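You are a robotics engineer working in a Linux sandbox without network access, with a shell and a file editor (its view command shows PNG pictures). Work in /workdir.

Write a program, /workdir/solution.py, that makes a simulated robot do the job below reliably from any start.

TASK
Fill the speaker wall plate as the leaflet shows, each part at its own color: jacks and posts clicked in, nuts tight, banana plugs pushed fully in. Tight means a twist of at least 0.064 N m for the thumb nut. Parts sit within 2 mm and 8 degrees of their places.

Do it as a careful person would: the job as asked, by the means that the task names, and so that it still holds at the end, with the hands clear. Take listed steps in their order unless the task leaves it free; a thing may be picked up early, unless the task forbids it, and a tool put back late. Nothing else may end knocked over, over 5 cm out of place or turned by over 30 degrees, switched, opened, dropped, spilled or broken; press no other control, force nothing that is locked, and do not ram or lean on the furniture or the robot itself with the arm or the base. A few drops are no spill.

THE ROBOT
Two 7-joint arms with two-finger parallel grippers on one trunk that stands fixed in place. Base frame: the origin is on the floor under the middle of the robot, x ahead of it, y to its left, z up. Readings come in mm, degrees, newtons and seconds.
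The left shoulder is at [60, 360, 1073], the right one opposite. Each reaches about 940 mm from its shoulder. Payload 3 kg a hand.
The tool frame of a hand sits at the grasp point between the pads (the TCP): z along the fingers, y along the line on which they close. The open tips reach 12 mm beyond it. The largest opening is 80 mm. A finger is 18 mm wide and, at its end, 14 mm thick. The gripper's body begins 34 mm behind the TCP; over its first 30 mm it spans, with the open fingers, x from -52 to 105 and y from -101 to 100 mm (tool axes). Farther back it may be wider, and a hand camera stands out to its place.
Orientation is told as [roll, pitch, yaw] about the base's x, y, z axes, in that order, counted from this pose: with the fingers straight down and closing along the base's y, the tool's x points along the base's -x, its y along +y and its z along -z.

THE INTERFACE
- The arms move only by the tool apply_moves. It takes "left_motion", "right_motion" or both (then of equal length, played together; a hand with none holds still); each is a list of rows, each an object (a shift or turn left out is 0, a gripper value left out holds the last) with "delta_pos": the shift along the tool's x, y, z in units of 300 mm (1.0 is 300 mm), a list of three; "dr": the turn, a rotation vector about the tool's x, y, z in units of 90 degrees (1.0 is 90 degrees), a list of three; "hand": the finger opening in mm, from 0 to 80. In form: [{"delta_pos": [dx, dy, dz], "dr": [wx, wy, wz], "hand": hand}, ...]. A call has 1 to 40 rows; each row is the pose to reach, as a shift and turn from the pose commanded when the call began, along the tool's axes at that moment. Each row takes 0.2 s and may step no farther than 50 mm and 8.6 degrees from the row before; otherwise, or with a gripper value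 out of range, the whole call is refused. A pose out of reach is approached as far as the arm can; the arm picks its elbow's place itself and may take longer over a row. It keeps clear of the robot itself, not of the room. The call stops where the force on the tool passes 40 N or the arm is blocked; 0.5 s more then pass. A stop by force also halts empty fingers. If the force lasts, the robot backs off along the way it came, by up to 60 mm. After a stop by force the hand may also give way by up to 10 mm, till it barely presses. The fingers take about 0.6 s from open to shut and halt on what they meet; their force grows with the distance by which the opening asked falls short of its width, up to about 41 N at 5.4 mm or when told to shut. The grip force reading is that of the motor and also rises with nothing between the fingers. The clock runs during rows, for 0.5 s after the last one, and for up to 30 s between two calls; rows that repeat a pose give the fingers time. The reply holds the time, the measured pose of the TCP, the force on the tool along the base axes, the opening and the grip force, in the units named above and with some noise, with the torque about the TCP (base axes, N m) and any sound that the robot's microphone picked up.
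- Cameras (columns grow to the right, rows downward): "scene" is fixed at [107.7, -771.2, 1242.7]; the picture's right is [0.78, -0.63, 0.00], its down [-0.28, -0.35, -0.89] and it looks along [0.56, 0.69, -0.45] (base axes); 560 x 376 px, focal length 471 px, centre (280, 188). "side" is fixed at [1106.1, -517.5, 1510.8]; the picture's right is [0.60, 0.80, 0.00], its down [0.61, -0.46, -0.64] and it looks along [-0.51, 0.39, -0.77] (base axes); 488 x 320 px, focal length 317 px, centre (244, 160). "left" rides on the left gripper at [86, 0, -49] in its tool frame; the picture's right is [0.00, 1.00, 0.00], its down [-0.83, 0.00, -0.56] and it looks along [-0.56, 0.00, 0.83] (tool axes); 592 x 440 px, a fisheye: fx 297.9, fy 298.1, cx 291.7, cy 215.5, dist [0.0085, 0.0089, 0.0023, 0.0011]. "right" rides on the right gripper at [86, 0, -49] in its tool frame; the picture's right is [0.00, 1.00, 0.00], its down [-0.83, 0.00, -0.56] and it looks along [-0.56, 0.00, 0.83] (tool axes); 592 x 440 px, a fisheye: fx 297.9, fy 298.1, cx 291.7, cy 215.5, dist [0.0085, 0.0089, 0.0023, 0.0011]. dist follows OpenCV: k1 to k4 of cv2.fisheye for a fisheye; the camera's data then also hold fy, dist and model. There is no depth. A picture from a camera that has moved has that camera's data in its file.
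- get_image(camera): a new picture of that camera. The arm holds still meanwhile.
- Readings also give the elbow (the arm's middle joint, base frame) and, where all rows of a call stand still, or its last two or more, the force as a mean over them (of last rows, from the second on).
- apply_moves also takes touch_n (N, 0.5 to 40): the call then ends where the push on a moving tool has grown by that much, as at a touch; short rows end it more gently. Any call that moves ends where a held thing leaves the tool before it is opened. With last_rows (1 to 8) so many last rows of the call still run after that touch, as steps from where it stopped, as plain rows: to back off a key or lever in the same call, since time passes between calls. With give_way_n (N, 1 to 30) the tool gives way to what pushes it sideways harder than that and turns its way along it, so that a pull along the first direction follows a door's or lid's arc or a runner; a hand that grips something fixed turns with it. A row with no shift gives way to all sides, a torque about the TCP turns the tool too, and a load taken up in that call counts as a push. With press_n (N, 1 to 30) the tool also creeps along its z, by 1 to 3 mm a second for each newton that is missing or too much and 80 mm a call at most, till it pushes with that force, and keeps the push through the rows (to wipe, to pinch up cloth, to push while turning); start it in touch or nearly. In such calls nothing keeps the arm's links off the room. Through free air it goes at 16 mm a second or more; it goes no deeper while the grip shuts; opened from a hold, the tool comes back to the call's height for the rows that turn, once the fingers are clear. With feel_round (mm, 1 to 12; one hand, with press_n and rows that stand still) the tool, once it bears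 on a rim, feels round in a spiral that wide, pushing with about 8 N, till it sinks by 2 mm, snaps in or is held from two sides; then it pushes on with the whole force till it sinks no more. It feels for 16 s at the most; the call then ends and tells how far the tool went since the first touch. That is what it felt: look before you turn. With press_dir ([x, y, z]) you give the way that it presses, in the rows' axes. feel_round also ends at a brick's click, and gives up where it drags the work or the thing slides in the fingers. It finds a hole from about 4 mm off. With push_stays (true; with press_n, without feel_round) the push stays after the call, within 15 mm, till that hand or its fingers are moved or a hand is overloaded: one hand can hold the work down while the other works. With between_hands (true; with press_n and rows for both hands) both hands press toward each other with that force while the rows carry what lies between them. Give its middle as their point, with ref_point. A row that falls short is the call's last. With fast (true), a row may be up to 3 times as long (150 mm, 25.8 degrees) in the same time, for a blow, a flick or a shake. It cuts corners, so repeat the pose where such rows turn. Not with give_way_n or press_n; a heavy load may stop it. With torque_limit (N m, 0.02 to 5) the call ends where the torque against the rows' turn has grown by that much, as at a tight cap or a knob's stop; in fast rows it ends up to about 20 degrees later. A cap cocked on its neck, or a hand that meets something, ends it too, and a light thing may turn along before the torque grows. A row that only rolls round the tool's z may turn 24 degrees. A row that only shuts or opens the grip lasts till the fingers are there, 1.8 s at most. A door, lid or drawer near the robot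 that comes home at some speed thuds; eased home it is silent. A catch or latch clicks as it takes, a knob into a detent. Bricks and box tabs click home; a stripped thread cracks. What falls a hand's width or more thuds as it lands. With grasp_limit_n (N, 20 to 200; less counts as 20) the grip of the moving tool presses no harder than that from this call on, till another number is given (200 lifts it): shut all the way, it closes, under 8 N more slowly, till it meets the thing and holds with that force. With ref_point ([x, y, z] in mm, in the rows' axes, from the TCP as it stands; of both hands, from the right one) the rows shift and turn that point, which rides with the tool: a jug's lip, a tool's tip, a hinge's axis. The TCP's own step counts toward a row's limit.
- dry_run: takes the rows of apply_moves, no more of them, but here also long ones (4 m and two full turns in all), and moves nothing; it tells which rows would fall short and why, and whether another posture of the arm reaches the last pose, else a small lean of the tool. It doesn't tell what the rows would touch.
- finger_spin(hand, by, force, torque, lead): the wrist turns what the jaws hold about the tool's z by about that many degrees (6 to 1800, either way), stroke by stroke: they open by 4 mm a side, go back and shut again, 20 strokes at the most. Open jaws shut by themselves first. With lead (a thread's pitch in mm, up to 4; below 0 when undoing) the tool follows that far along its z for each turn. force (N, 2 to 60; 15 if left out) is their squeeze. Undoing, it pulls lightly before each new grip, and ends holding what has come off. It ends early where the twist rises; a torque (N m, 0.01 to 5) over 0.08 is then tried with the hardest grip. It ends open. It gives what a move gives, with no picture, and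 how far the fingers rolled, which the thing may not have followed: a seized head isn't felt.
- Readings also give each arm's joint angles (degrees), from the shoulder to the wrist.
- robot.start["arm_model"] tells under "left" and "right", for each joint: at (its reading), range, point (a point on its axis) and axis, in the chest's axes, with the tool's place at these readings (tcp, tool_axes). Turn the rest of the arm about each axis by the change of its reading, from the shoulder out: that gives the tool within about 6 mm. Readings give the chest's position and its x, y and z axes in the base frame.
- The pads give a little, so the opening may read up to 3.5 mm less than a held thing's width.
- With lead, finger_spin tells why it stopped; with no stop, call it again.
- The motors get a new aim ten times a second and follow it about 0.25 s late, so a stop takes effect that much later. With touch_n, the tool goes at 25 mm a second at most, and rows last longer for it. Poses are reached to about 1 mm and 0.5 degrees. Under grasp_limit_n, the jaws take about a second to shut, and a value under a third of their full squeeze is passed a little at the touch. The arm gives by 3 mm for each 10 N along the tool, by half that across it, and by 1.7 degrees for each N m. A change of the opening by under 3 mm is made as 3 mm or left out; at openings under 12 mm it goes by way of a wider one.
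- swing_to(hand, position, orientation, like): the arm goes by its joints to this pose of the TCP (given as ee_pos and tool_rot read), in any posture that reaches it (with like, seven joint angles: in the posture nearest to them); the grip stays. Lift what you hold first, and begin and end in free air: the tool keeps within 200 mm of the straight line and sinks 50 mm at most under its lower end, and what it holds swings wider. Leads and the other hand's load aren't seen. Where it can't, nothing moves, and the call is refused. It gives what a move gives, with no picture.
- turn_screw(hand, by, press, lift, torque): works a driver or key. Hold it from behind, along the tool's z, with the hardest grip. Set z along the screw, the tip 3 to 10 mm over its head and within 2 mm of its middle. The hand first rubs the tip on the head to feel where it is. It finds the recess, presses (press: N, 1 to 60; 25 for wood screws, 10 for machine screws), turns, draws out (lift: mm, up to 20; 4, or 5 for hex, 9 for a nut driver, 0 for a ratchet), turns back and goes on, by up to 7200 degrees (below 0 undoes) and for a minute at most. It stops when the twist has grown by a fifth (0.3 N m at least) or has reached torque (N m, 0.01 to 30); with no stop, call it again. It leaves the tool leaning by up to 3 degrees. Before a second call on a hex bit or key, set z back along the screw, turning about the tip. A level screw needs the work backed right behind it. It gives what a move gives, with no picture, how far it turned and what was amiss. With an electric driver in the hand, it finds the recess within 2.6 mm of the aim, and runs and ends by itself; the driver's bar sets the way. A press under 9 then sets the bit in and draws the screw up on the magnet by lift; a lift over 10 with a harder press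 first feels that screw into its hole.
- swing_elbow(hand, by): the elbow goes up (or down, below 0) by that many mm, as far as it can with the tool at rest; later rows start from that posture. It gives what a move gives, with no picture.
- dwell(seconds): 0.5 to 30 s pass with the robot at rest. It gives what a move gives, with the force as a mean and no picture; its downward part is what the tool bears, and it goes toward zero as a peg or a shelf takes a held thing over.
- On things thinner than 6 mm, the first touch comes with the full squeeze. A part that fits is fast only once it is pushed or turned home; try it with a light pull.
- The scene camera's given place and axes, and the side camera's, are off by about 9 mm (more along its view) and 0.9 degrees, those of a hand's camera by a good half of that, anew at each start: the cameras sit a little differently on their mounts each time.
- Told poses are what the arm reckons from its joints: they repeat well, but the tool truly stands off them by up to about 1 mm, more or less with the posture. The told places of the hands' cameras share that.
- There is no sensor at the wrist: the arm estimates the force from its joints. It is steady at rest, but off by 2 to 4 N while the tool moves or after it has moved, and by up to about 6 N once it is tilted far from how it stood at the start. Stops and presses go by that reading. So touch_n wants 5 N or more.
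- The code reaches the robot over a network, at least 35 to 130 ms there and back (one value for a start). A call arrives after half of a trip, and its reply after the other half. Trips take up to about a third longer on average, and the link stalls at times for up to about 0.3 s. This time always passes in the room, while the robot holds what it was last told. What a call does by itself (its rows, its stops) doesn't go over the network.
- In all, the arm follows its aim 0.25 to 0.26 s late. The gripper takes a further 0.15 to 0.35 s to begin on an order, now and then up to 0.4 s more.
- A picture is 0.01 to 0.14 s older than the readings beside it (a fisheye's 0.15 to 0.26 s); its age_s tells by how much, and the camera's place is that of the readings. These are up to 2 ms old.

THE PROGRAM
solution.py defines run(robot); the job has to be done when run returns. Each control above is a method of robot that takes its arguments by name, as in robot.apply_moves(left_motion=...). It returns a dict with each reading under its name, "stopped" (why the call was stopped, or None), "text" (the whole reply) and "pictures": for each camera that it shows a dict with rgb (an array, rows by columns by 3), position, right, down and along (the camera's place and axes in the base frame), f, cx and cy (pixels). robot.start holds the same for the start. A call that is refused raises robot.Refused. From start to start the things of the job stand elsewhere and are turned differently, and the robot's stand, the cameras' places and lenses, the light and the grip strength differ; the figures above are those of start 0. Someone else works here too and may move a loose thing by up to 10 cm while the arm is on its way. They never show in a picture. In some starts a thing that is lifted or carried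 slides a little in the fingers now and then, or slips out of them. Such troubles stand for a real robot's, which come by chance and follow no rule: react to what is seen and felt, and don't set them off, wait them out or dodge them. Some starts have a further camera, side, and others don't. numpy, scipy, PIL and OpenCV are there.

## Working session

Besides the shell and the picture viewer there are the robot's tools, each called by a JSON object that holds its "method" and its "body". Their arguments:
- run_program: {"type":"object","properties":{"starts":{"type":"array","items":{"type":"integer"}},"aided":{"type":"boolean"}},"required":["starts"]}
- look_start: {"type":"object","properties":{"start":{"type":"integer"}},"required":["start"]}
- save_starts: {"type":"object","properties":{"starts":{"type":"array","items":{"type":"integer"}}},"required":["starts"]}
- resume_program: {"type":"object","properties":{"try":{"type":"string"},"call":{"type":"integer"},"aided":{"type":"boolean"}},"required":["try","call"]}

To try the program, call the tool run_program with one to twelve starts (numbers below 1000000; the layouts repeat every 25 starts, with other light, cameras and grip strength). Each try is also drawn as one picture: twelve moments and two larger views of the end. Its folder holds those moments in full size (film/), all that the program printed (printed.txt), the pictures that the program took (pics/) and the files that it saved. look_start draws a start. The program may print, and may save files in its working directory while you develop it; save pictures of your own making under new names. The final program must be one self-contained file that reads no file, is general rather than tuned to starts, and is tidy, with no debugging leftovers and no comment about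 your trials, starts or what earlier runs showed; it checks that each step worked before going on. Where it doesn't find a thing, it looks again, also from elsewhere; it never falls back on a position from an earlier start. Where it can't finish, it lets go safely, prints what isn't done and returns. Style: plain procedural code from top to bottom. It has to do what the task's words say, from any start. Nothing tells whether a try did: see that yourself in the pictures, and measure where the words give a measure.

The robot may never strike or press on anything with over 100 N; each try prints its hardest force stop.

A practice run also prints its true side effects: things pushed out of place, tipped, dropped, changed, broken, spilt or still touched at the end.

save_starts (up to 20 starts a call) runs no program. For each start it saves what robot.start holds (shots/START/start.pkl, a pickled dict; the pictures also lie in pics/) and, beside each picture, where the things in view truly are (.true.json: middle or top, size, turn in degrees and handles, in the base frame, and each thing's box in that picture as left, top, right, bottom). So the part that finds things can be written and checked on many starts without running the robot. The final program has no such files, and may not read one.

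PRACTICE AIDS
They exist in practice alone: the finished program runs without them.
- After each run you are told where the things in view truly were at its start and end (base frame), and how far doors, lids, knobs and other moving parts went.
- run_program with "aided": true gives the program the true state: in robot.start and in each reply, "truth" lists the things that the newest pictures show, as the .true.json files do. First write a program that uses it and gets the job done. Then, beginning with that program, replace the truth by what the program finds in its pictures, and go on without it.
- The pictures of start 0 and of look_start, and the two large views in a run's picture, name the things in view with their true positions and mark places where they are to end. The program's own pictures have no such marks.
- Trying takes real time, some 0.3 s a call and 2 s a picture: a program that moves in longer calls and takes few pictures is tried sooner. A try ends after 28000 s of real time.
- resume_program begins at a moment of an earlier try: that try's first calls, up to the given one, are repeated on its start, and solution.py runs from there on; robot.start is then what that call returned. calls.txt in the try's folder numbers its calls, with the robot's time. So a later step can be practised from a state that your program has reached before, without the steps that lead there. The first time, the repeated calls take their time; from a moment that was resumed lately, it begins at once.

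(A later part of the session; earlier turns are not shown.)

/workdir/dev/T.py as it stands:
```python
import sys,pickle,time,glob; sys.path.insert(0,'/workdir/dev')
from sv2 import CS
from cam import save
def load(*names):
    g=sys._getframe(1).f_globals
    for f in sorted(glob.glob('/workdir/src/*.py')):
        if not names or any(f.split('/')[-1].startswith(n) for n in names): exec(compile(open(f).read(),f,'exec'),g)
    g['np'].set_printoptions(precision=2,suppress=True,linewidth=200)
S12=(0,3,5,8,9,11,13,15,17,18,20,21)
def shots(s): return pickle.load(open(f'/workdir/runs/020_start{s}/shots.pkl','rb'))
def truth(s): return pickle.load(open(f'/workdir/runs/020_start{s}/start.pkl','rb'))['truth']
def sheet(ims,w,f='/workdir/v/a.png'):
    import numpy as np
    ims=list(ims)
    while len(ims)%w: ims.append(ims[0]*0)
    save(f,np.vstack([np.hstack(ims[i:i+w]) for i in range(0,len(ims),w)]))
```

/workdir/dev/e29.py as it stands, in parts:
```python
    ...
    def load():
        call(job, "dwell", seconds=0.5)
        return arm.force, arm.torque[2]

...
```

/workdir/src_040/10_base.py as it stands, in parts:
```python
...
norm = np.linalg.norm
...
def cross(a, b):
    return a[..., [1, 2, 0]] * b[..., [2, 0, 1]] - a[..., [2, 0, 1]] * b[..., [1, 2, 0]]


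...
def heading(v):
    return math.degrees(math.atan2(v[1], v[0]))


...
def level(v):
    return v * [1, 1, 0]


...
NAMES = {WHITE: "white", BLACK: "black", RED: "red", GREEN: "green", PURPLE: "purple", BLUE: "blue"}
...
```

View /workdir/runs/040_start126/film.png

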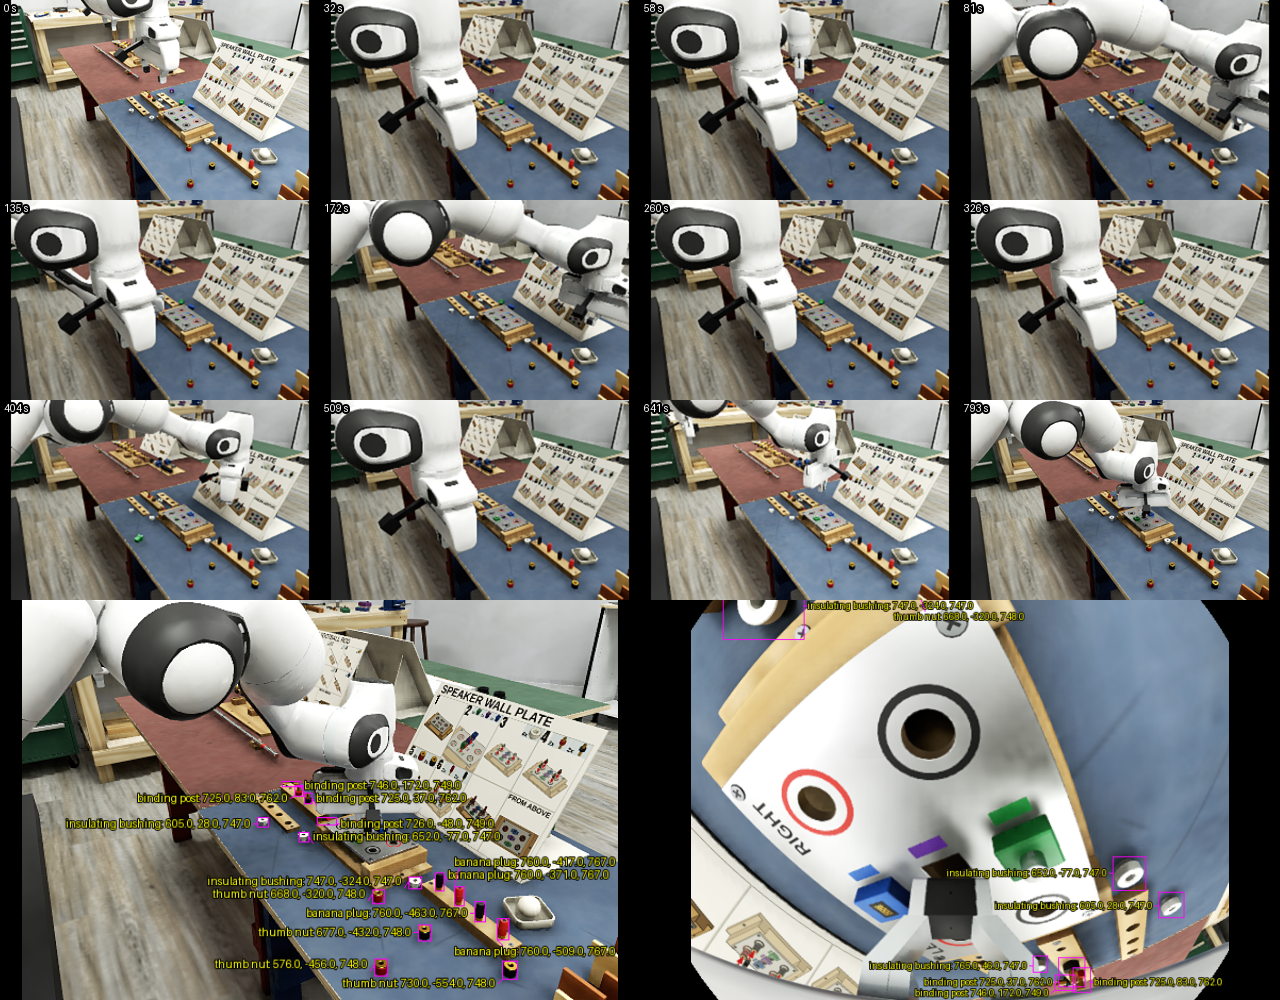

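```bash
cd /workdir; for r in runs/037* runs/039* runs/040*; do grep -n "held thing left\|no longer between\|shifted between" $r/log.txt | while IFS=: read n rest; do case "$rest" in *SETBACK*) o=$(head -$n $r/log.txt | grep " option " | tail -1 | cut -d' ' -f1,4-14); s=$(head -$n $r/log.txt | grep "STEP" | tail -1 | cut -d' ' -f7-); m=$(head -$n $r/log.txt | grep " mv " | tail -1 | sed 's/  */ /g' | cut -c1-130); echo "${r:5} | $o | $s"; echo "       $m";; esac; done; done | cut -c1-190; python3 dev/w2.py 2>&1 | tail -5; cat dev/w2.py
```

```text
037_start0 | 110 left green jack anyhow move [858.  13. 758.] lean 40 | [None, None]
       114 t210/357 mv l 4 [857.4 12.9 803.8] e [-0.2 -0.1 0.4] 0.2 F [1.5, 0.8, -0.8] o 0.0 ['stopped in row 4 (left hand): the held thi
037_start0 | 274 right white bushing top fit [ 591. -110.  761.] lean | [None, ('bushing', 'fit')]
       286 t510/837 mv r 7 [ 756.5 -139.8 805.7] e [-0.7 0.3 9. ] 0.6 F [2.5, -0.4, 0.6] o 0.0 {'touch_n': 6} ["stopped in row 4 (right h
037_start13 | 107 left blue jack foot hand over [327.  36. 755.] lean | [('jack', 'hand over'), None]
       113 t191/339 mv l 18 [362.5 18.8 920.3] e [-37.5 18.8 61.5] 26.9 F [0.1, -0.1, 0.0] o 0.0 ['heard: thud', 'stopped in row 9 (left 
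037_start4 | 241 right white bushing top fit [627. 166. 760.] lean 0 twist | [None, ('bushing', 'fit')]
       248 t393/695 mv r 17 [ 710.4 -141.7 822.6] e [ 0.2 -0.5 -0. ] 0.3 F [0.7, 0.0, -0.1] o 0.0 
037_start5 | 456 left black post anyhow move [483.  96. 757.] lean 16 | [None, None]
       460 t721/1258 mv l 4 [482.7 95.4 790.7] e [ 0.2 -0.3 -11.4] 0.2 F [1.6, -0.7, -1.8] o 0.0 ['stopped in row 3 (left hand): the held
039_start107 | 365 right red post anyhow move [559. 126. 756.] lean 8 twist | [None, None]
       369 t556/886 mv r 4 [559.5 126.3 797.6] e [ 0.2 -0. -3.5] 0.3 F [2.1, -1.2, 0.6] o 0.0 ['stops so far: 1, the hardest at 40 N', 's
039_start110 | 176 right purple jack anyhow move [875. -48. 759.] lean 40 twist | [None, ('jack', 'move')]
       182 t315/560 mv r 29 [618.4 24.5 820.3] e [ 50.1 -15.4 36.4] 18.4 F [0.7, -4.0, 0.5] o 17.4 ['stopped in row 22 (right hand): the 
039_start110 | 288 right blue jack anyhow move [ 849. -188.  767.] lean | [None, ('jack', 'move')]
       294 t504/835 mv r 21 [ 781.7 -130.3 831.8] e [ 215.9 -188.2 40.1] 26.9 F [-1.9, -2.5, 0.7] o 14.1 ['stopped in row 6 (right hand):
039_start112 | 807 left black plug foot hand over [332.  -2. 755.] lean | [('plug', 'hand over'), None]
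       813 t1392/2119 mv l 20 [372.4 -0.3 859.1] e [-27.6 -0.3 -33.4] 35.2 F [-1.1, -0.6, 0.9] o 0.0 ['heard: thud', 'stopped in row 11 (
039_start116 | 447 left red post anyhow move [706.  73. 757.] lean 16 | [None, None]
       451 t734/1233 mv l 4 [705.3 72.5 790.1] e [ -0.3 -0.5 -12. ] 0.4 F [-2.0, 0.7, -1.2] o 5.7 ['stopped in row 3 (left hand): the hel
039_start116 | 542 left red post anyhow move [695. -56. 756.] lean 8 twist | [None, None]
       546 t928/1553 mv l 4 [694.9 -56.2 796.8] e [ 0.3 -0.2 -4.4] 0.5 F [-0.5, 0.3, -2.4] o 12.5 ['stopped in row 3 (left hand): the hel
039_start123 | 383 right red post anyhow move [674. -39. 756.] lean 8 twist | [None, None]
       387 t658/1087 mv r 4 [673.5 -39.2 800.5] e [-0.1 -0.3 -0.5] 0.3 F [0.0, -0.8, -0.3] o 1.3 
039_start124 | 173 left green jack anyhow move [726.  42. 767.] lean 24 | [None, None]
       177 t373/662 mv l 4 [725.6 41.4 794.4] e [ -0.4 -0.9 -18. ] 0.3 F [1.2, 0.7, 0.6] o 7.0 ['stopped in row 2 (left hand): the held t
040_start125 | 365 left red post anyhow move [688.  30. 755.] lean 0 | [('post', 'move'), None]
       371 t620/958 mv l 30 [627.5 -32. 810.8] e [42.3 43.8 0.2] 92.8 F [0.2, 0.1, -0.2] o 28.6 ['stopped in row 19 (left hand): the held
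040_start126 | 60 left purple jack anyhow move [870. 113. 758.] lean 24 twist | [('jack', 'move'), None]
       66 t134/293 mv l 25 [583.2 -99.8 801.6] e [ 0.2 0. 17.3] 0.1 F [0.7, -0.1, -0.4] o 7.8 ['heard: thud', 'stopped in row 24 (left ha
040_start131 | 148 left purple jack anyhow move [808. 206. 755.] lean 0 twist | [('jack', 'move'), None]
       154 t279/489 mv l 24 [526.2 -4.9 779.6] e [-0.2 -0.2 -1.3] 0.1 F [-2.2, 2.0, -1.3] o 14.7 ['stopped in row 24 (left hand): the hel
040_start133 | 293 left white bushing top fit [683. 188. 761.] lean 0 twist | [('bushing', 'fit'), None]
       300 t504/776 mv l 26 [524.8 -0.8 840.5] e [ 62.4 141.5 17.5] 6.6 F [0.1, 1.2, 0.7] o 0.0 ['stopped in row 17 (left hand): the held
040_start137 | 371 left red post anyhow move [468.  48. 755.] lean 0 | [None, None]
       375 t625/1005 mv l 4 [468. 47.7 800.5] e [ 0.4 -0.1 0.4] 0.1 F [-2.0, -0.1, -0.5] o 32.5 ['stopped in row 4 (left hand): the held 
040_start137 | 420 left red post anyhow move [468.  47. 756.] lean 8 | [('post', 'move'), None]
       426 t707/1136 mv l 27 [457.9 44.1 820.6] e [124.4 45.1 38.9] 139.1 F [-0.5, -0.2, -0.3] o 37.4 ['stopped in row 4 (left hand): the
040_start137 | 525 right red post anyhow move [510. 168. 755.] lean 0 twist | [None, ('post', 'move')]
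       531 t903/1473 mv r 30 [406.9 70.1 810.8] e [74.6 72.8 0.2] 90.4 F [0.2, -0.8, 0.9] o 36.9 ['stopped in row 18 (right hand): the he
039 124 119 jack lean 0 twist -77 open 31/18 cost 45.1 room 9 | found 15.6 F 0.3, 1.0, 0.2 ok
039 124 176 jack lean 24 twist -63 open 30/18 cost 47.0 room 12 | found 15.2 F 3.9, 0.7, 0.2  the jack is no longer between the finge
039 124 223 jack lean 0 twist 34 open 46/34 cost 39.3 room 17 | found 33.5 F 0.6, 1.3, 0.1 ok
039 124 435 post lean 8 twist 19 open 56/44 cost 33.1 room 84 | found 44.9 F -0.4, 1.4, 0.8 ok
039 124 486 post lean 0 twist 24 open 57/45 cost 42.9 room 87 | found 44.5 F 0.3, 0.5, 0.4 ok
import glob,re
for f in sorted(glob.glob('/workdir/runs/03[789]_*/log.txt')):
    L=open(f).read().split('\n'); opt=None
    for i,l in enumerate(L):
        if ' option ' in l: opt=l
        if "'grasp_limit_n': 20" in l and opt and 'anyhow' in opt:
            o=float(re.search(r' o ([\d.]+)',l).group(1)); F=re.search(r'F \[(.*?)\]',l).group(1)
            w=opt.split()
            out='ok'
            n=0
            for m in L[i+1:]:
                if 'SETBACK' in m: out=m.split('SETBACK')[1]; break
                if 'STEP' in m:
                    n+=1
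                    if n==2: break
            print(f.split('/')[3][:3],f.split('/')[3][9:],l.split()[0],w[5],re.search(r'lean.*',opt).group(0),'| found',o,'F',F,out[:40])
            opt=None
```

```bash
cd /workdir; for r in runs/039* runs/040*; do grep -n "pop" $r/log.txt | grep " mv " | while IFS=: read n rest; do echo "${r:5} $(echo $rest | sed "s/the force on the tool.*//; s/  */ /g" | cut -c1-150) >> $(sed -n "$((n+1))p" $r/log.txt | cut -d' ' -f3-7 | cut -c1-30)"; done; done
```

```text
039_start101 510 t867/1300 mv r 15 [ 712.5 -138.5 826.6] e [-0. 0.3 10.5] 0.2 F [1.5, -0.7, 2.0] o 17.1 {'touch_n': 6} ['heard: pop', "stopped in row 10 (right han >> lowered 4.6 [0.12 0.53 0.
039_start101 585 t989/1473 mv r 16 [ 761.2 -243.1 825.2] e [0.7 0. 9.2] 0.2 F [2.1, -0.3, -0.7] o 17.1 {'touch_n': 6} ['heard: pop', "stopped in row 14 (right hand >> lowered 3.4 [0.6  0.04
039_start101 652 t1104/1649 mv r 15 [ 761.1 -138.8 824.6] e [-0.3 -0.2 9.3] 0.2 F [1.4, -1.0, -0.3] o 17.1 {'touch_n': 6} ['heard: pop', "stopped in row 10 (right  >> lowered 3.1 [-0.14 -0.15 
039_start101 721 t1228/1834 mv r 2 [ 711.8 -138.9 841.7] e [-0.6 0. 2.2] 0.6 F [0.2, -1.1, 6.7] o 17.1 ['heard: pop'] >>   mv r 2
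039_start101 768 t1317/1960 mv r 1 [ 711.7 -242.5 827.9] e [-0.5 -0.2 -0.1] 0.2 F [2.6, 0.8, -1.8] o 17.4 {'grasp_limit_n': 20} ['heard: pop'] >>   mv r 7
039_start101 780 t1337/1985 mv r 1 [ 712.3 -242.8 829. ] e [ 0.1 -0.2 0.1] 0.2 F [0.2, -0.2, -1.1] o 16.8 {'grasp_limit_n': 20} ['heard: pop'] >>   mv r 7
039_start101 808 t1386/2046 mv r 1 [ 711.7 -242.6 827.6] e [-0.6 -0.3 0.1] 0.4 F [0.6, 0.9, -0.5] o 17.1 {'grasp_limit_n': 26} ['heard: pop'] >>   mv r 7
039_start102 569 t952/1482 mv r 3 [ 613.7 -137.7 825.4] e [ 0.4 0.4 -9.9] 0.2 F [1.9, 0.5, 1.7] o 17.1 {'press_n': 6, 'feel_round': 3} ['the right tool went since  >>   mv r 7
039_start102 595 t994/1543 mv r 1 [ 612. -138.4 831. ] e [-0.1 -0.3 0.3] 0.1 F [1.3, 0.8, 2.6] o 17.1 {'grasp_limit_n': 20} ['heard: pop'] >>   mv r 7
039_start102 602 t1005/1566 mv r 7 [ 613. -138. 830.8] e [ 0.9 0.3 -0.1] 0.3 F [0.7, -0.5, 0.6] o 17.4 ['heard: pop'] >>   mv r 1
039_start102 610 t1016/1579 mv r 1 [ 612.3 -137.7 829.6] e [ 0.3 0.1 -0. ] 0.5 F [1.0, -0.7, 1.7] o 17.4 {'grasp_limit_n': 20} ['heard: pop'] >>   mv r 7
039_start102 805 t1352/2019 mv r 1 [ 612.4 -242.9 828.4] e [ 0.2 -0.5 0.2] 0.5 F [1.0, 1.4, 3.9] o 17.1 {'grasp_limit_n': 26} ['heard: pop'] >>   mv r 7
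039_start107 517 t802/1244 mv r 1 [ 559.9 -192.2 829.2] e [-0.2 0.1 0.4] 0.5 F [-0.5, -1.6, -0.1] o 16.8 {'grasp_limit_n': 20} ['heard: pop', 'stops so far: 1, the >>   mv r 7
039_start110 744 t1227/1900 mv r 3 [ 712.2 -136.8 825.7] e [ 0. 0.2 -10.3] 0.3 F [-0.6, -1.8, 2.2] o 16.9 {'press_n': 6, 'feel_round': 3} ['the right tool went sin >>   mv r 7
039_start110 801 t1325/2046 mv r 16 [ 759.2 -241. 826.5] e [0.1 0.3 9.1] 0.1 F [-0.6, -1.7, 1.6] o 16.9 {'touch_n': 6} ['heard: pop', "stopped in row 13 (right han >> lowered 2.9 [0.23 0.26 0.
039_start114 519 t876/1413 mv r 16 [ 710.8 -140.9 824.2] e [0.5 0.6 8.8] 0.2 F [0.7, -1.0, -0.9] o 17.0 {'touch_n': 6} ['heard: pop', "stopped in row 14 (right han >> lowered 2.6 [0.49 0.46 0.
039_start114 603 t1021/1640 mv r 16 [ 662.7 -140.7 826.3] e [ 0.4 0.6 10.4] 0.1 F [1.2, 0.6, 1.3] o 17.0 {'touch_n': 6} ['heard: pop', "stopped in row 12 (right ha >> lowered 4.2 [0.5  0.44
039_start114 635 t1077/1720 mv r 1 [ 661.8 -141.9 830.8] e [-0. 0.1 0. ] 0.1 F [0.7, 1.6, -0.9] o 17.0 {'grasp_limit_n': 20} ['heard: pop'] >>   mv r 7
039_start114 735 t1245/1977 mv r 16 [709.4 -37.2 824.5] e [-0.3 0.3 8.8] 0.2 F [1.7, 2.3, 0.5] o 17.2 {'touch_n': 6} ['heard: pop', "stopped in row 13 (right hand) >> lowered 2.8 [-0.39  0.41
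039_start114 810 t1376/2179 mv r 1 [709.4 -36.9 828.3] e [-0. 0.4 0.2] 0.3 F [-1.1, 2.4, -1.0] o 17.0 {'grasp_limit_n': 26} ['heard: pop'] >>   mv r 7
039_start114 825 t1403/2218 mv l 3 [709.5 -37.6 805.5] e [-0.4 0.5 0.2] 0.1 F [-2.3, 0.7, 2.8] o 17.5 ['heard: pop'] >>   mv l 12
039_start114 838 t1422/2245 mv l 1 [709.9 -38.6 830.1] e [-0.2 -0. 0.3] 0.1 F [-1.8, 2.5, 1.1] o 16.8 {'grasp_limit_n': 20} ['heard: pop'] >>   mv l 7
039_start114 857 t1452/2286 mv l 1 [710.2 -38.6 829.3] e [-0. 0.1 -0.1] 0.2 F [-0.4, 2.5, -0.2] o 17.0 {'grasp_limit_n': 20} ['heard: pop'] >>   mv l 7
039_start114 912 t1538/2436 mv l 19 [710.2 -38.2 831.6] e [-0.1 -0.1 1. ] 0.3 F [0.1, 1.3, 2.5] o 0.0 ['heard: pop'] >> rubbed 0.5 [-0.1  -0.09
039_start116 648 t1100/1839 mv r 16 [ 710.5 -137.6 824.4] e [-0.2 -0.1 9.2] 0.1 F [0.1, -0.5, -0.2] o 17.1 {'touch_n': 6} ['heard: pop', "stopped in row 12 (right  >> lowered 3.1 [-0.14 -0.04 
039_start116 848 t1446/2377 mv r 1 [ 661.3 -241.8 829.5] e [-0.7 -0.1 0.5] 0.5 F [0.2, 0.0, 0.0] o 16.8 {'grasp_limit_n': 20} ['heard: pop'] >>   mv r 7
039_start123 547 t982/1597 mv r 16 [ 662.9 -137.8 825.6] e [0.3 0.6 9. ] 0.2 F [0.8, -0.9, 0.8] o 17.0 {'touch_n': 6} ['heard: pop', "stopped in row 11 (right hand >> lowered 3.0 [0.31 0.53 0.
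039_start123 672 t1194/1898 mv r 16 [ 710.1 -138.3 824.8] e [ 0.3 -0.2 8.8] 0.1 F [-0.7, -0.3, 0.1] o 17.0 {'touch_n': 6} ['heard: pop', "stopped in row 11 (right  >> lowered 3.0 [ 0.38 -0.01
039_start124 543 t946/1502 mv r 16 [ 660.6 -137.9 825.1] e [-0. 0.3 9.4] 0.1 F [-0.2, 0.5, -0.5] o 16.8 {'touch_n': 6} ['heard: pop', "stopped in row 13 (right han >> lowered 3.2 [0.05 0.31 0.
039_start124 570 t1002/1592 mv r 1 [ 660. -136.7 828.4] e [-0.5 0.4 -0.1] 0.1 F [0.4, 0.0, -0.9] o 17.2 {'grasp_limit_n': 20} ['heard: pop'] >>   mv r 7
039_start124 605 t1055/1683 mv r 3 [ 613. -138.3 826. ] e [ -0.2 -0.5 -10.2] 0.3 F [-0.1, 0.4, 1.6] o 16.8 {'press_n': 6, 'feel_round': 3} ['the right tool went si >>   mv r 7
039_start124 633 t1105/1754 mv r 1 [ 611.8 -137.3 828.5] e [-0.3 0.1 0.2] 0.3 F [0.8, 1.3, -0.9] o 17.2 {'grasp_limit_n': 20} ['heard: pop'] >>   mv r 7
039_start124 698 t1205/1894 mv r 15 [ 660.1 -242.4 825.2] e [-0.1 0. 8.9] 0.1 F [0.2, 2.5, -0.7] o 17.2 {'touch_n': 6} ['heard: pop', "stopped in row 10 (right han >> lowered 3.0 [-0.1  -0.02
039_start124 906 t1548/2388 mv r 5 [ 615.3 -134.7 849.2] e [0.3 0.3 5.9] 0.1 F [1.9, 0.8, -1.0] o 11.7 {'touch_n': 6} ['heard: pop', "stopped in row 4 (right hand) >> felt -0.1 [ 2.43 
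040_start125 605 t1054/1765 mv r 1 [ 759.6 -137.7 826.7] e [-0.1 0.3 -0.4] 0.4 F [-0.2, -0.2, 0.7] o 17.3 {'grasp_limit_n': 20} ['heard: pop'] >>   mv r 7
040_start128 676 t1219/2095 mv r 16 [760.3 -37.2 824.8] e [-0. 0.1 10.5] 0.2 F [1.3, -1.4, 1.4] o 17.3 {'touch_n': 6} ['heard: pop', "stopped in row 12 (right hand >> lowered 4.5 [0.05 0.1 
040_start128 736 t1333/2289 mv r 1 [759.7 -37.4 826.7] e [ 0.5 -0.2 0.2] 0.4 F [1.5, -1.7, 0.6] o 17.3 {'grasp_limit_n': 20} ['heard: pop'] >>   mv r 7
040_start128 745 t1346/2309 mv r 1 [759.1 -38.5 826.4] e [ 0. -0.6 0.1] 0.1 F [-1.4, -1.1, 1.2] o 17.1 {'grasp_limit_n': 20} ['heard: pop'] >>   mv r 7
040_start128 786 t1410/2431 mv r 15 [711.7 -37.6 825.3] e [-0.3 0.2 9.2] 0.1 F [-0.2, -0.1, 1.3] o 16.9 {'touch_n': 6} ['heard: pop', "stopped in row 10 (right han >> lowered 3.2 [-0.42 -0. 
040_start131 578 t986/1695 mv r 16 [ 710.5 -142.1 826.7] e [ 0.3 0.3 10.3] 0.1 F [-1.3, 0.6, 1.0] o 17.1 {'touch_n': 6} ['heard: pop', "stopped in row 11 (right ha >> lowered 4.3 [0.33 0.18 0.
040_start131 674 t1162/1977 mv r 1 [710.5 -37.9 827.4] e [ 0.7 -0.1 -0.1] 0.3 F [-1.4, -0.9, -1.6] o 17.1 {'grasp_limit_n': 20} ['heard: pop'] >>   mv r 7
040_start131 900 t1541/2620 mv r 4 [ 709.7 -142.3 849.1] e [0. 0. 5.7] 0.2 F [0.7, 0.6, -1.1] o 12.0 {'touch_n': 6} ['heard: pop', "stopped in row 4 (right hand):  >> felt -0.3 [-0.14  0.08
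040_start131 913 t1565/2653 mv r 1 [ 709.7 -143.1 808.3] e [ 0.1 -0.4 -0.3] 0.1 F [1.1, 0.3, -2.3] o 17.7 {'grasp_limit_n': 20} ['heard: pop'] >>   mv r 1
040_start131 935 t1596/2698 mv r 1 [ 709.5 -142.3 827.6] e [-0. 0.2 0.3] 0.2 F [1.2, -0.2, -2.2] o 17.1 {'grasp_limit_n': 20} ['heard: pop'] >>   mv r 7
040_start134 703 t1216/2118 mv r 1 [ 659.6 -191.7 827.9] e [-0. -0.3 0.3] 0.1 F [0.0, -0.2, -0.1] o 17.1 {'grasp_limit_n': 20} ['heard: pop'] >>   mv r 7
040_start136 596 t1110/1834 mv r 1 [ 660.1 -188.6 829.1] e [-0.1 0.2 0.1] 0.1 F [-1.3, -0.1, -0.6] o 16.6 {'grasp_limit_n': 32} ['heard: pop'] >>   mv r 7
040_start136 635 t1169/1936 mv r 16 [ 612.4 -189.3 825.1] e [-0.3 0.2 9.2] 0.2 F [-0.6, -1.0, -0.2] o 16.9 {'touch_n': 6} ['heard: pop', "stopped in row 11 (right  >> lowered 3.2 [-0.43  0.14
040_start137 796 t1381/2305 mv r 16 [ 461.8 -141.9 825.2] e [-0.1 -0.1 9.5] 0.1 F [-0.6, 1.0, 0.9] o 17.5 {'touch_n': 6} ['heard: pop', "stopped in row 11 (right h >> lowered 3.5 [-0.11 -0.28 
040_start140 495 t895/1495 mv r 15 [759.3 -92.3 825.7] e [-0.2 -0.2 9.9] 0.3 F [-1.1, -1.2, 3.1] o 16.9 {'touch_n': 6} ['heard: pop', "stopped in row 10 (right han >> lowered 3.9 [-0.46 -0.29 
040_start140 526 t963/1619 mv r 7 [759.6 -91.6 827.3] e [0.3 0.2 0.1] 0.3 F [-1.9, -0.3, 0.7] o 17.3 ['heard: pop'] >>   mv r 1
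040_start140 596 t1082/1824 mv r 1 [711.2 -91.5 827.9] e [-0.3 -0.2 0.2] 0.2 F [-0.4, -2.3, 0.8] o 17.3 {'grasp_limit_n': 20} ['heard: pop'] >>   mv r 7
040_start140 665 t1194/2008 mv r 3 [713. 10.7 827.8] e [ 0.2 -1. -8. ] 0.9 F [-1.5, 2.5, 1.4] o 17.1 {'press_n': 6, 'feel_round': 3} ['the right tool went since th >>   mv r 8
040_start140 773 t1389/2362 mv r 15 [760. 11.3 826.4] e [ 0.3 -0.5 8.7] 0.2 F [-0.8, -0.5, 2.6] o 16.8 {'touch_n': 6} ['heard: pop', "stopped in row 10 (right hand >> lowered 2.7 [ 0.01 -0.39
040_start144 544 t962/1566 mv r 16 [ 710.4 -138. 825.1] e [-0.5 -0.1 9.6] 0.1 F [1.2, -1.6, -0.4] o 16.9 {'touch_n': 6} ['heard: pop', "stopped in row 11 (right ha >> lowered 3.6 [-0.41 -0.14 
040_start144 608 t1086/1800 mv r 16 [ 662.4 -138. 825.4] e [-0.2 0.2 9.8] 0.1 F [0.9, 1.3, 0.9] o 16.9 {'touch_n': 6} ['heard: pop', "stopped in row 11 (right hand >> lowered 3.8 [-0.13  0.13
040_start144 664 t1191/1990 mv r 15 [ 710.7 -241.9 825.2] e [-0.2 0.1 9.4] 0.2 F [1.4, 2.3, 0.4] o 16.9 {'touch_n': 6} ['heard: pop', "stopped in row 10 (right han >> lowered 3.4 [-0.31 -0.03 
040_start145 533 t942/1614 mv r 1 [ 558.8 -191.4 826.9] e [-0.4 0. -0.1] 0.2 F [0.2, 0.7, 0.8] o 16.9 {'grasp_limit_n': 20} ['heard: pop'] >>   mv r 7
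040_start145 837 t1447/2506 mv r 21 [ 511.3 -191.6 863.2] e [ 0.2 -0.1 4.9] 0.0 F [1.5, 0.0, 0.2] o 0.0 {'touch_n': 5} ['heard: pop', "stopped in row 21 (right han >> top of plug -1.1
```

```bash
cd /workdir/dev; cat > w3.py <<'EOF'
from V import *
import re,os
rows=[]
for f in sorted(glob.glob('/workdir/runs/0[34][0-9]_*/log.txt')):
    run=f.split('/')[3]
    if run[:3] not in('037','039','040'): continue
    L=open(f).read().split('\n'); opt=None; ag=None
    ss=sorted(int(x[1:5]) for x in os.listdir(os.path.dirname(f)) if x[0]=='s' and x[1].isdigit())
    job=pickle.load(open(f'{os.path.dirname(f)}/s{ss[1]:04d}.pkl','rb'))
    for i,l in enumerate(L):
        if ' option ' in l: opt=l
        if ' again ' in l and ' again ' not in L[i-1]: ag=l
        if "'grasp_limit_n': 20" in l and opt and 'anyhow' in opt:
            o=float(re.search(r' o ([\d.]+)',l).group(1))
            w=opt.split(); arm=next(a for a in job.arms if a.name==w[3]); kind=w[5]
            p=np.array([float(x) for x in re.search(r'\[(.*?)\]',l)[1].split()])
            lean,tw,op,wd=map(float,re.search(r'lean (\S+) twist (\S+) open (\S+)/(\S+)',opt).groups())
            pp=job.kit.p+job.kit.R@np.array([float(x) for x in re.search(r'\[(.*?)\]',ag)[1].split()]); hd=float(re.search(r'head (\S+)',ag)[1])
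            t0=int(l.split()[1][1:].split('/')[0])
            out='ok';n=0;where=None;land=''
            for j,m in enumerate(L[i+1:]):
                if ' mv ' in m: last=m
                if 'SETBACK' in m:
                    out=m.split('SETBACK')[1][:32]; 
                    if 'no longer' in m:
                        where=np.array([float(x) for x in re.search(r'\[(.*?)\]',last)[1].split()]); t1=int(last.split()[1][1:].split('/')[0])
                        k=min(s for s in ss if s>int(m.split()[0])); j2=pickle.load(open(f'{os.path.dirname(f)}/s{k:04d}.pkl','rb'))
                        k=max(s for s in ss if s<int(l.split()[0])); j1=pickle.load(open(f'{os.path.dirname(f)}/s{k:04d}.pkl','rb'))
                        old=[q for q in j1.loose if norm(q.p-pp)>12]
                        new=[q for q in j2.loose if q.kind==kind and NAMES[q.colour]==w[4] and all(norm(q.p-z.p)>10 for z in old)]
                        land='t+%d h %.0f flew %s'%(t1-t0,where[2]-p[2],[int(norm(level(q.p-where))) for q in new])
                    break
                if 'STEP' in m:
                    n+=1
                    if n==2: break
            head=tw+heading(p-arm.shoulder)
            ax=np.array([np.cos(np.radians(hd)),np.sin(np.radians(hd)),0])
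            rows.append((kind,w[4] if kind=='jack' else '',wd>25,'%-14s %4s %-6s %s lean %2.0f w %2.0f found %4.1f z %.0f skew~%3.0f off %4.1f | %s %s'%(run,l.split()[0],w[4],kind,lean,wd,o,p[2]-job.kit.p[2],(head+90-hd+90)%180-90,cross(ax,p-pp)[2],out,land)))
            opt=None
for r in sorted(rows,key=lambda r:r[:3]): print(r[3])
EOF
python3 w3.py
```

```text
037_start13      94 blue   jack lean  0 w 19 found 20.6 z 14 skew~ 89 off -0.0 | ok 
037_start18     230 blue   jack lean  0 w 22 found 20.7 z 15 skew~ 70 off  1.4 | ok 
037_start22      84 blue   jack lean  8 w 18 found 15.5 z 21 skew~ 88 off  0.0 | ok 
037_start5      101 blue   jack lean  8 w 19 found  0.0 z 16 skew~ 80 off  1.2 |  the fingers closed to 0 mm on a 
037_start5      119 blue   jack lean  0 w 19 found 20.6 z 14 skew~-89 off -0.4 | ok 
039_start110    275 blue   jack lean 16 w 25 found  0.0 z 26 skew~  1 off  0.1 |  the fingers closed to 0 mm on a 
039_start110    340 blue   jack lean  8 w 18 found 20.4 z 25 skew~-90 off  0.5 | ok 
039_start114    174 blue   jack lean  8 w 18 found 20.2 z 26 skew~ 89 off  0.1 | ok 
039_start124     61 blue   jack lean  0 w 25 found 26.1 z 24 skew~  0 off -0.2 | ok 
040_start128     99 blue   jack lean 16 w 25 found 26.2 z 27 skew~  1 off -0.1 | ok 
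040_start131     95 blue   jack lean 16 w 18 found 20.4 z 17 skew~-88 off -0.1 | ok 
040_start144    134 blue   jack lean 24 w 18 found 20.2 z 17 skew~ 88 off -0.3 | ok 
037_start21      94 blue   jack lean  0 w 26 found 26.8 z 14 skew~ -0 off -6.8 | ok 
037_start21     110 blue   jack lean  0 w 26 found 27.0 z 15 skew~  1 off -0.2 | ok 
037_start4      134 blue   jack lean 16 w 27 found  8.0 z 29 skew~ 11 off  0.3 | ok 
039_start101    185 blue   jack lean 16 w 27 found 26.1 z 26 skew~ -9 off  2.9 | ok 
039_start102    165 blue   jack lean  8 w 28 found 26.4 z 16 skew~ -9 off -8.3 | ok 
039_start110    291 blue   jack lean  8 w 27 found 26.0 z 25 skew~ 10 off  0.7 |  the jack is no longer between t t+4 h 66 flew [129]
039_start123    105 blue   jack lean  0 w 26 found 26.6 z 15 skew~ -0 off  0.3 | ok 
040_start126    112 blue   jack lean 16 w 27 found 26.0 z 27 skew~-10 off  2.8 | ok 
040_start134    137 blue   jack lean  0 w 26 found 27.0 z 15 skew~  0 off  0.1 | ok 
040_start136    137 blue   jack lean  8 w 30 found 31.3 z 16 skew~ 21 off  1.5 | ok 
040_start140    150 blue   jack lean  8 w 29 found 26.7 z 16 skew~-12 off -0.5 | ok 
040_start145    177 blue   jack lean 24 w 27 found 26.4 z 19 skew~ -5 off -7.0 | ok 
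037_start0      193 green  jack lean 40 w 22 found 18.0 z 23 skew~-65 off -2.2 | ok 
037_start17     132 green  jack lean  0 w 18 found  0.0 z 24 skew~-90 off -0.3 |  the fingers closed to 0 mm on a 
037_start22      62 green  jack lean 24 w 18 found 20.4 z 17 skew~ 87 off  0.6 | ok 
039_start110     62 green  jack lean 24 w 18 found 20.4 z 17 skew~-88 off  0.1 | ok 
039_start114    116 green  jack lean  0 w 18 found 15.5 z 24 skew~ 89 off -0.2 | ok 
039_start124    176 green  jack lean 24 w 18 found 15.2 z 28 skew~ 84 off  0.7 |  the jack is no longer between t t+1 h 26 flew [10]
040_start125    146 green  jack lean 40 w 18 found 20.0 z 23 skew~-90 off -0.1 | ok 
040_start128    156 green  jack lean 24 w 19 found 20.1 z 18 skew~-87 off  1.8 | ok 
040_start133    143 green  jack lean  0 w 19 found 20.6 z 15 skew~-90 off  0.1 | ok 
040_start133    158 green  jack lean  0 w 16 found 16.0 z 15 skew~-90 off  0.1 | ok 
040_start144     77 green  jack lean  0 w 18 found 16.0 z 15 skew~ 90 off -0.5 | ok 
037_start0      113 green  jack lean 40 w 26 found  8.0 z 17 skew~  6 off 12.6 |  the jack is no longer between t t+1 h 45 flew [24]
037_start18     155 green  jack lean 16 w 34 found 34.0 z 16 skew~ -5 off  0.2 | ok 
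039_start101    129 green  jack lean 40 w 34 found 34.2 z 18 skew~ -3 off  0.1 | ok 
039_start102     93 green  jack lean 16 w 34 found  0.0 z 17 skew~ -1 off  0.4 |  the fingers closed to 0 mm on a 
039_start102    109 green  jack lean  0 w 34 found 34.4 z 20 skew~  9 off  8.2 | ok 
039_start123    162 green  jack lean 16 w 34 found 33.9 z 16 skew~  2 off -0.4 | ok 
039_start124    223 green  jack lean  0 w 34 found 33.5 z 15 skew~  1 off  7.3 | ok 
040_start126    171 green  jack lean 40 w 34 found 34.3 z 17 skew~ -2 off -0.4 | ok 
040_start140     94 green  jack lean 24 w 34 found 34.1 z 17 skew~ -4 off -0.1 | ok 
037_start13     243 purple jack lean  0 w 16 found 15.7 z 14 skew~-89 off  0.4 | ok 
037_start13     267 purple jack lean  8 w 20 found 16.1 z 16 skew~ 89 off  0.2 | ok 
039_start124    119 purple jack lean  0 w 18 found 15.6 z 25 skew~ 90 off -0.4 | ok 
040_start131    151 purple jack lean  0 w 18 found 20.7 z 15 skew~-90 off -0.0 |  the jack is no longer between t t+8 h 24 flew [3]
040_start144    196 purple jack lean 16 w 19 found 20.2 z 26 skew~-87 off -0.0 | ok 
037_start13     158 purple jack lean 24 w 34 found 33.9 z 17 skew~ -5 off  0.2 | ok 
037_start18      61 purple jack lean  0 w 34 found 34.0 z 14 skew~  0 off  0.1 | ok 
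037_start21     165 purple jack lean  0 w 34 found 33.8 z 14 skew~ -0 off -7.2 | ok 
037_start5      200 purple jack lean  0 w 34 found 33.7 z 14 skew~ -0 off 12.1 | ok 
039_start101     62 purple jack lean 24 w 34 found 33.6 z 23 skew~ -2 off  0.0 | ok 
039_start110    179 purple jack lean 40 w 35 found 35.1 z 18 skew~-22 off -2.4 |  the jack is no longer between t t+7 h 61 flew [70]
039_start112    134 purple jack lean  0 w 34 found 34.0 z 14 skew~ -0 off -0.3 | ok 
039_start114     62 purple jack lean 16 w 35 found 34.5 z 16 skew~-12 off -1.4 | ok 
040_start126     63 purple jack lean 24 w 34 found 34.1 z 17 skew~ -2 off -0.1 |  the jack is no longer between t t+8 h 43 flew []
040_start137    139 purple jack lean  0 w 34 found 34.0 z 14 skew~ -0 off  0.2 | ok 
040_start138    102 purple jack lean 24 w 33 found 34.3 z 17 skew~ -5 off  0.5 | ok 
040_start144    212 purple jack lean  8 w 34 found 33.8 z 16 skew~  2 off  0.5 | ok 
039_start112    866 black  plug lean  8 w 51 found 50.3 z 15 skew~  1 off -0.0 | ok 
037_start17     392 red    post lean  8 w 23 found 23.2 z 16 skew~  9 off -11.5 | ok 
037_start18     440 black  post lean  0 w 17 found 16.9 z 14 skew~ 90 off -0.0 | ok 
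037_start21     643 black  post lean  0 w 17 found 17.0 z 15 skew~-90 off  0.3 | ok 
037_start4      359 black  post lean  0 w 17 found 16.9 z 15 skew~-90 off  0.3 | ok 
039_start107    416 red    post lean 16 w 19 found 18.6 z 16 skew~-71 off  0.6 | ok 
039_start114    367 black  post lean  0 w 17 found 17.0 z 15 skew~-90 off -0.4 | ok 
039_start116    400 black  post lean 24 w  9 found  8.8 z 17 skew~  7 off 11.0 | ok 
039_start116    497 red    post lean  0 w 19 found 18.9 z 15 skew~ 60 off -0.1 | ok 
039_start116    592 red    post lean  0 w 19 found 18.7 z 14 skew~ 70 off  1.7 | ok 
039_start123    434 black  post lean  8 w 19 found 18.6 z 15 skew~ 69 off  1.2 | ok 
039_start123    493 red    post lean  0 w 25 found 22.9 z 14 skew~ 20 off -10.0 | ok 
040_start128    398 red    post lean  0 w 17 found 17.0 z 15 skew~ 90 off -0.3 | ok 
040_start128    458 red    post lean  0 w 19 found 18.9 z 14 skew~ 60 off  0.3 | ok 
040_start131    521 red    post lean  0 w 19 found 18.9 z 15 skew~-60 off -0.8 | ok 
040_start134    358 black  post lean 40 w  9 found  8.7 z 17 skew~  3 off 11.9 | ok 
040_start136    434 red    post lean  0 w 25 found 22.7 z 14 skew~ 20 off -10.1 | ok 
040_start140    415 red    post lean 26 w 16 found  0.0 z 28 skew~ 79 off  3.5 |  the fingers closed to 0 mm on a 
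040_start140    436 red    post lean 21 w 17 found 16.6 z 21 skew~ 89 off  2.1 | ok 
040_start145    450 red    post lean  8 w 17 found 16.9 z 16 skew~ 80 off  1.3 | ok 
037_start17     343 red    post lean  8 w 45 found 44.6 z 16 skew~ 13 off -0.5 | ok 
037_start18     485 red    post lean  0 w 44 found 44.6 z 15 skew~  0 off  7.2 | ok 
037_start21     690 red    post lean 16 w 45 found 44.5 z 16 skew~-14 off -2.5 | ok 
037_start4      408 red    post lean  0 w 44 found 44.6 z 14 skew~  0 off -6.8 | ok 
037_start4      458 black  post lean  0 w 44 found 44.6 z 15 skew~ -1 off -6.9 | ok 
037_start4      504 red    post lean  0 w 45 found 44.6 z 15 skew~ -9 off  0.9 | ok 
037_start5      414 black  post lean  0 w 44 found 44.6 z 14 skew~  0 off  6.4 | ok 
037_start5      459 black  post lean 16 w 44 found 21.9 z 17 skew~ 24 off -1.8 |  the post is no longer between t t+1 h 33 flew [4]
039_start101    400 black  post lean  0 w 44 found 44.7 z 14 skew~  1 off  0.4 | ok 
039_start101    449 red    post lean 16 w 44 found 44.7 z 17 skew~ -3 off -0.0 | ok 
039_start102    414 red    post lean  8 w 45 found 44.6 z 16 skew~  9 off  6.3 | ok 
039_start107    320 red    post lean  0 w 44 found 44.6 z 14 skew~  0 off  0.1 | ok 
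039_start107    368 red    post lean  8 w 44 found 26.9 z 18 skew~-19 off 10.8 |  the post is no longer between t t+2 h 39 flew [5]
039_start110    601 black  post lean  0 w 44 found 44.7 z 14 skew~  1 off  0.5 | ok 
039_start112    354 red    post lean  0 w 44 found 44.8 z 14 skew~ -0 off  0.1 | ok 
039_start112    409 red    post lean  0 w 44 found 43.7 z 14 skew~-20 off -2.1 | ok 
039_start114    417 black  post lean  0 w 44 found 44.5 z 15 skew~  0 off -6.6 | ok 
039_start114    465 red    post lean  8 w 44 found 44.5 z 16 skew~  2 off -6.8 | ok 
039_start116    450 red    post lean 16 w 42 found 24.2 z 17 skew~ 28 off -1.4 |  the post is no longer between t t+1 h 33 flew [4]
039_start116    545 red    post lean  8 w 42 found 25.4 z 15 skew~ 29 off  1.7 |  the post is no longer between t t+1 h 41 flew [1]
039_start123    386 red    post lean  8 w 44 found 31.8 z 15 skew~ -1 off 11.9 |  the post is no longer between t t+1 h 45 flew [23]
039_start124    435 red    post lean  8 w 44 found 44.9 z 16 skew~ -1 off  0.2 | ok 
039_start124    486 red    post lean  0 w 45 found 44.5 z 15 skew~ 10 off -3.8 | ok 
040_start125    320 red    post lean  0 w 44 found 44.6 z 15 skew~ -0 off -0.1 | ok 
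040_start125    368 red    post lean  0 w 45 found 44.6 z 14 skew~ 10 off -0.8 |  the post is no longer between t t+6 h 56 flew [153]
040_start125    451 black  post lean 16 w 44 found 44.6 z 16 skew~  1 off  3.3 | ok 
040_start125    501 black  post lean  0 w 44 found 43.5 z 15 skew~ 20 off -1.4 | ok 
040_start128    388 red    post lean  0 w 44 found 26.5 z 15 skew~ 20 off -1.0 |  the fingers closed to 26 mm on  
040_start128    448 red    post lean  8 w 44 found 25.2 z 16 skew~ 20 off -5.1 |  the fingers closed to 25 mm on  
040_start131    424 black  post lean  0 w 44 found 44.7 z 15 skew~  0 off  0.0 | ok 
040_start131    473 red    post lean  0 w 44 found 44.7 z 15 skew~ -1 off  3.2 | ok 
040_start133    410 red    post lean 16 w 44 found 44.7 z 16 skew~ -3 off -0.5 | ok 
040_start133    461 red    post lean  0 w 44 found 44.7 z 14 skew~  0 off -7.5 | ok 
040_start133    511 black  post lean  0 w 45 found 25.3 z 16 skew~ 11 off -12.7 |  the fingers closed to 25 mm on  
040_start133    522 black  post lean 16 w 44 found 44.5 z 17 skew~  4 off -12.0 | ok 
040_start134    310 red    post lean  0 w 44 found 44.7 z 14 skew~ -0 off -3.5 | ok 
040_start134    410 red    post lean  0 w 33 found 31.6 z 14 skew~ 30 off  6.5 | ok 
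040_start136    329 black  post lean 16 w 44 found 43.6 z 17 skew~ 23 off  2.3 | ok 
040_start136    382 red    post lean  0 w 44 found 43.6 z 14 skew~ 21 off  2.4 | ok 
040_start137    374 red    post lean  0 w 44 found 44.6 z 15 skew~ -0 off -0.1 |  the post is no longer between t t+1 h 45 flew [1]
040_start137    423 red    post lean  8 w 44 found 44.3 z 16 skew~ -2 off -0.3 |  the post is no longer between t t+3 h 64 flew [48]
040_start137    476 red    post lean  8 w 44 found 44.6 z 15 skew~ -3 off -3.7 | ok 
040_start137    528 red    post lean  0 w 44 found 43.7 z 14 skew~-20 off -2.2 |  the post is no longer between t t+6 h 56 flew [37]
040_start137    583 red    post lean  0 w 44 found 44.6 z 14 skew~ -0 off  3.8 | ok 
040_start140    362 black  post lean  0 w 45 found 44.5 z 14 skew~ 10 off  2.8 | ok 
040_start144    440 red    post lean  0 w 45 found 44.5 z 14 skew~  9 off -0.8 | ok 
040_start144    489 red    post lean  0 w 45 found 44.5 z 15 skew~-10 off -6.2 | ok 
040_start145    397 black  post lean 16 w 44 found 44.6 z 16 skew~  5 off -3.6 | ok 
```

```bash
cd /workdir; for r in runs/037* runs/039* runs/040*; do awk -v r=${r:5} '/held plug/{p=1;s=""} p&&/ lowered | felt /{s=s" "$3" "$4} p&&/heard/{match($0,/heard: [a-z, ]*/); s=s" <"substr($0,RSTART+7,RLENGTH-7)">"} p&&/top of plug/{s=s" top "$6} p&&/pressed to/{printf "%s |",s" pr "$5; p=0} END{print " "r}' $r/log.txt; done | cut -c1-230; grep -h "held plug" runs/040*/log.txt | grep -o "true off.*tilt [0-9]*" | head -40 | tr '\n' ';'
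```

```text
 037_start0
 037_start13
 037_start17
 037_start18
 037_start21
 037_start22
 037_start4
 037_start5
 039_start101
 039_start102
 039_start107
 039_start110
 039_start112
 039_start114
 039_start116
 039_start119
 039_start123
 039_start124
 lowered 0.2 top -0.7 pr -0.7 | lowered 0.3 top -0.9 pr -0.9 | lowered 0.1 top -0.8 pr -0.8 | lowered -0.5 top -1.0 pr -1.0 | 040_start125
 040_start126
 lowered -0.5 top -1.0 pr -1.0 | lowered -0.4 top -1.0 pr -1.0 | lowered 1.1 top -0.4 pr -0.4 | lowered 1.7 top -0.7 pr -0.7 | 040_start128
 lowered -0.1 top -0.9 pr -0.9 | lowered -0.2 top -1.1 pr -1.1 | lowered 0.4 top -0.7 pr -0.7 | lowered -0.1 top -0.7 pr -0.7 | 040_start131
 040_start133
 lowered -0.3 top -1.3 pr -1.3 | lowered 0.4 top -1.3 pr -1.3 | lowered 0.1 top -1.2 pr -1.2 | lowered 0.2 top -0.8 pr -0.8 | 040_start134
 lowered -1.6 top -0.9 pr -0.9 | lowered -0.8 top -0.7 pr -0.7 | lowered -0.5 top -0.7 pr -0.7 | lowered -0.7 top -0.6 pr -0.6 | 040_start136
 lowered -0.6 top -1.0 pr -1.0 | lowered 0.0 top -0.7 pr -0.7 | lowered -0.6 top -1.2 pr -1.2 | lowered -1.5 top -1.3 pr -1.3 | 040_start137
 040_start138
 lowered -0.0 top -1.1 pr -1.1 | lowered -0.1 top -1.0 pr -1.0 | lowered -0.1 top -0.9 pr -0.9 | lowered -0.2 top -1.6 pr -1.6 | 040_start140
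 lowered -0.5 top -0.5 pr -0.5 | lowered 7.8 top -0.7 pr -0.7 | lowered -1.4 top -0.9 pr -0.9 | lowered -1.7 top -0.4 pr -0.4 | 040_start144
 lowered -0.7 <pop> top -1.1 pr -1.1 | 040_start145
true off [-0.3  0.2 -0.9] tilt 0;true off [ 0.9  0.1 -1.4] tilt 1;true off [ 0.2 -0.1 -0.6] tilt 1;true off [ 0.   0.2 -0.8] tilt 0;true off [ 0.4  0.1 -0. ] tilt 0;true off [ 0.7 -0.1  0. ] tilt 0;true off [ 0.8  0.2 -0. ] tilt 0;true off [ 1.1 -0.1 -1.6] tilt 0;true off [ 0.6  0.  -1.2] tilt 0;true off [ 0.3  0.5 -1.2] tilt 0;true off [ 1.   0.3 -0.9] tilt 0;true off [ 0.4  0.1 -1.4] tilt 1;true off [-0.   0.5 -0.8] tilt 0;true off [-0.3 -0.7 -1.3] tilt 0;true off [-0.   0.2 -1.6] tilt 0;true off [ 1.  -0.  -1.7] tilt 1;true off [ 0.7 -0.2 -1.4] tilt 1;true off [-0.9  0.2  0.6] tilt 1;true off [-0.5  0.6  0.2] tilt 1;true off [-1.5  0.7 -0.7] tilt 0;true off [-0.8 -0.2 -0.6] tilt 1;true off [-0.3 -0.4  0.2] tilt 0;true off [ 0.6 -0.3 -0.7] tilt 1;true off [ 0.1  0.1 -0.6] tilt 0;true off [-0.3 -0.8  0.3] tilt 1;true off [ 0.6 -0.5 -1.2] tilt 0;true off [ 0.2 -0.2 -1. ] tilt 0;true off [ 0.4 -0.6 -1.4] tilt 0;true off [ 1.2  0.  -0.3] tilt 1;true off [-0.  -0.1 -0.2] tilt 1;true off [-1.3  0.2 -0.2] tilt 1;true off [-1.  -0.2  0.4] tilt 1;true off [-1.9 -0.3  0.5] tilt 1;true off [ 0.6 -0.5 -0.7] tilt 0;
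```

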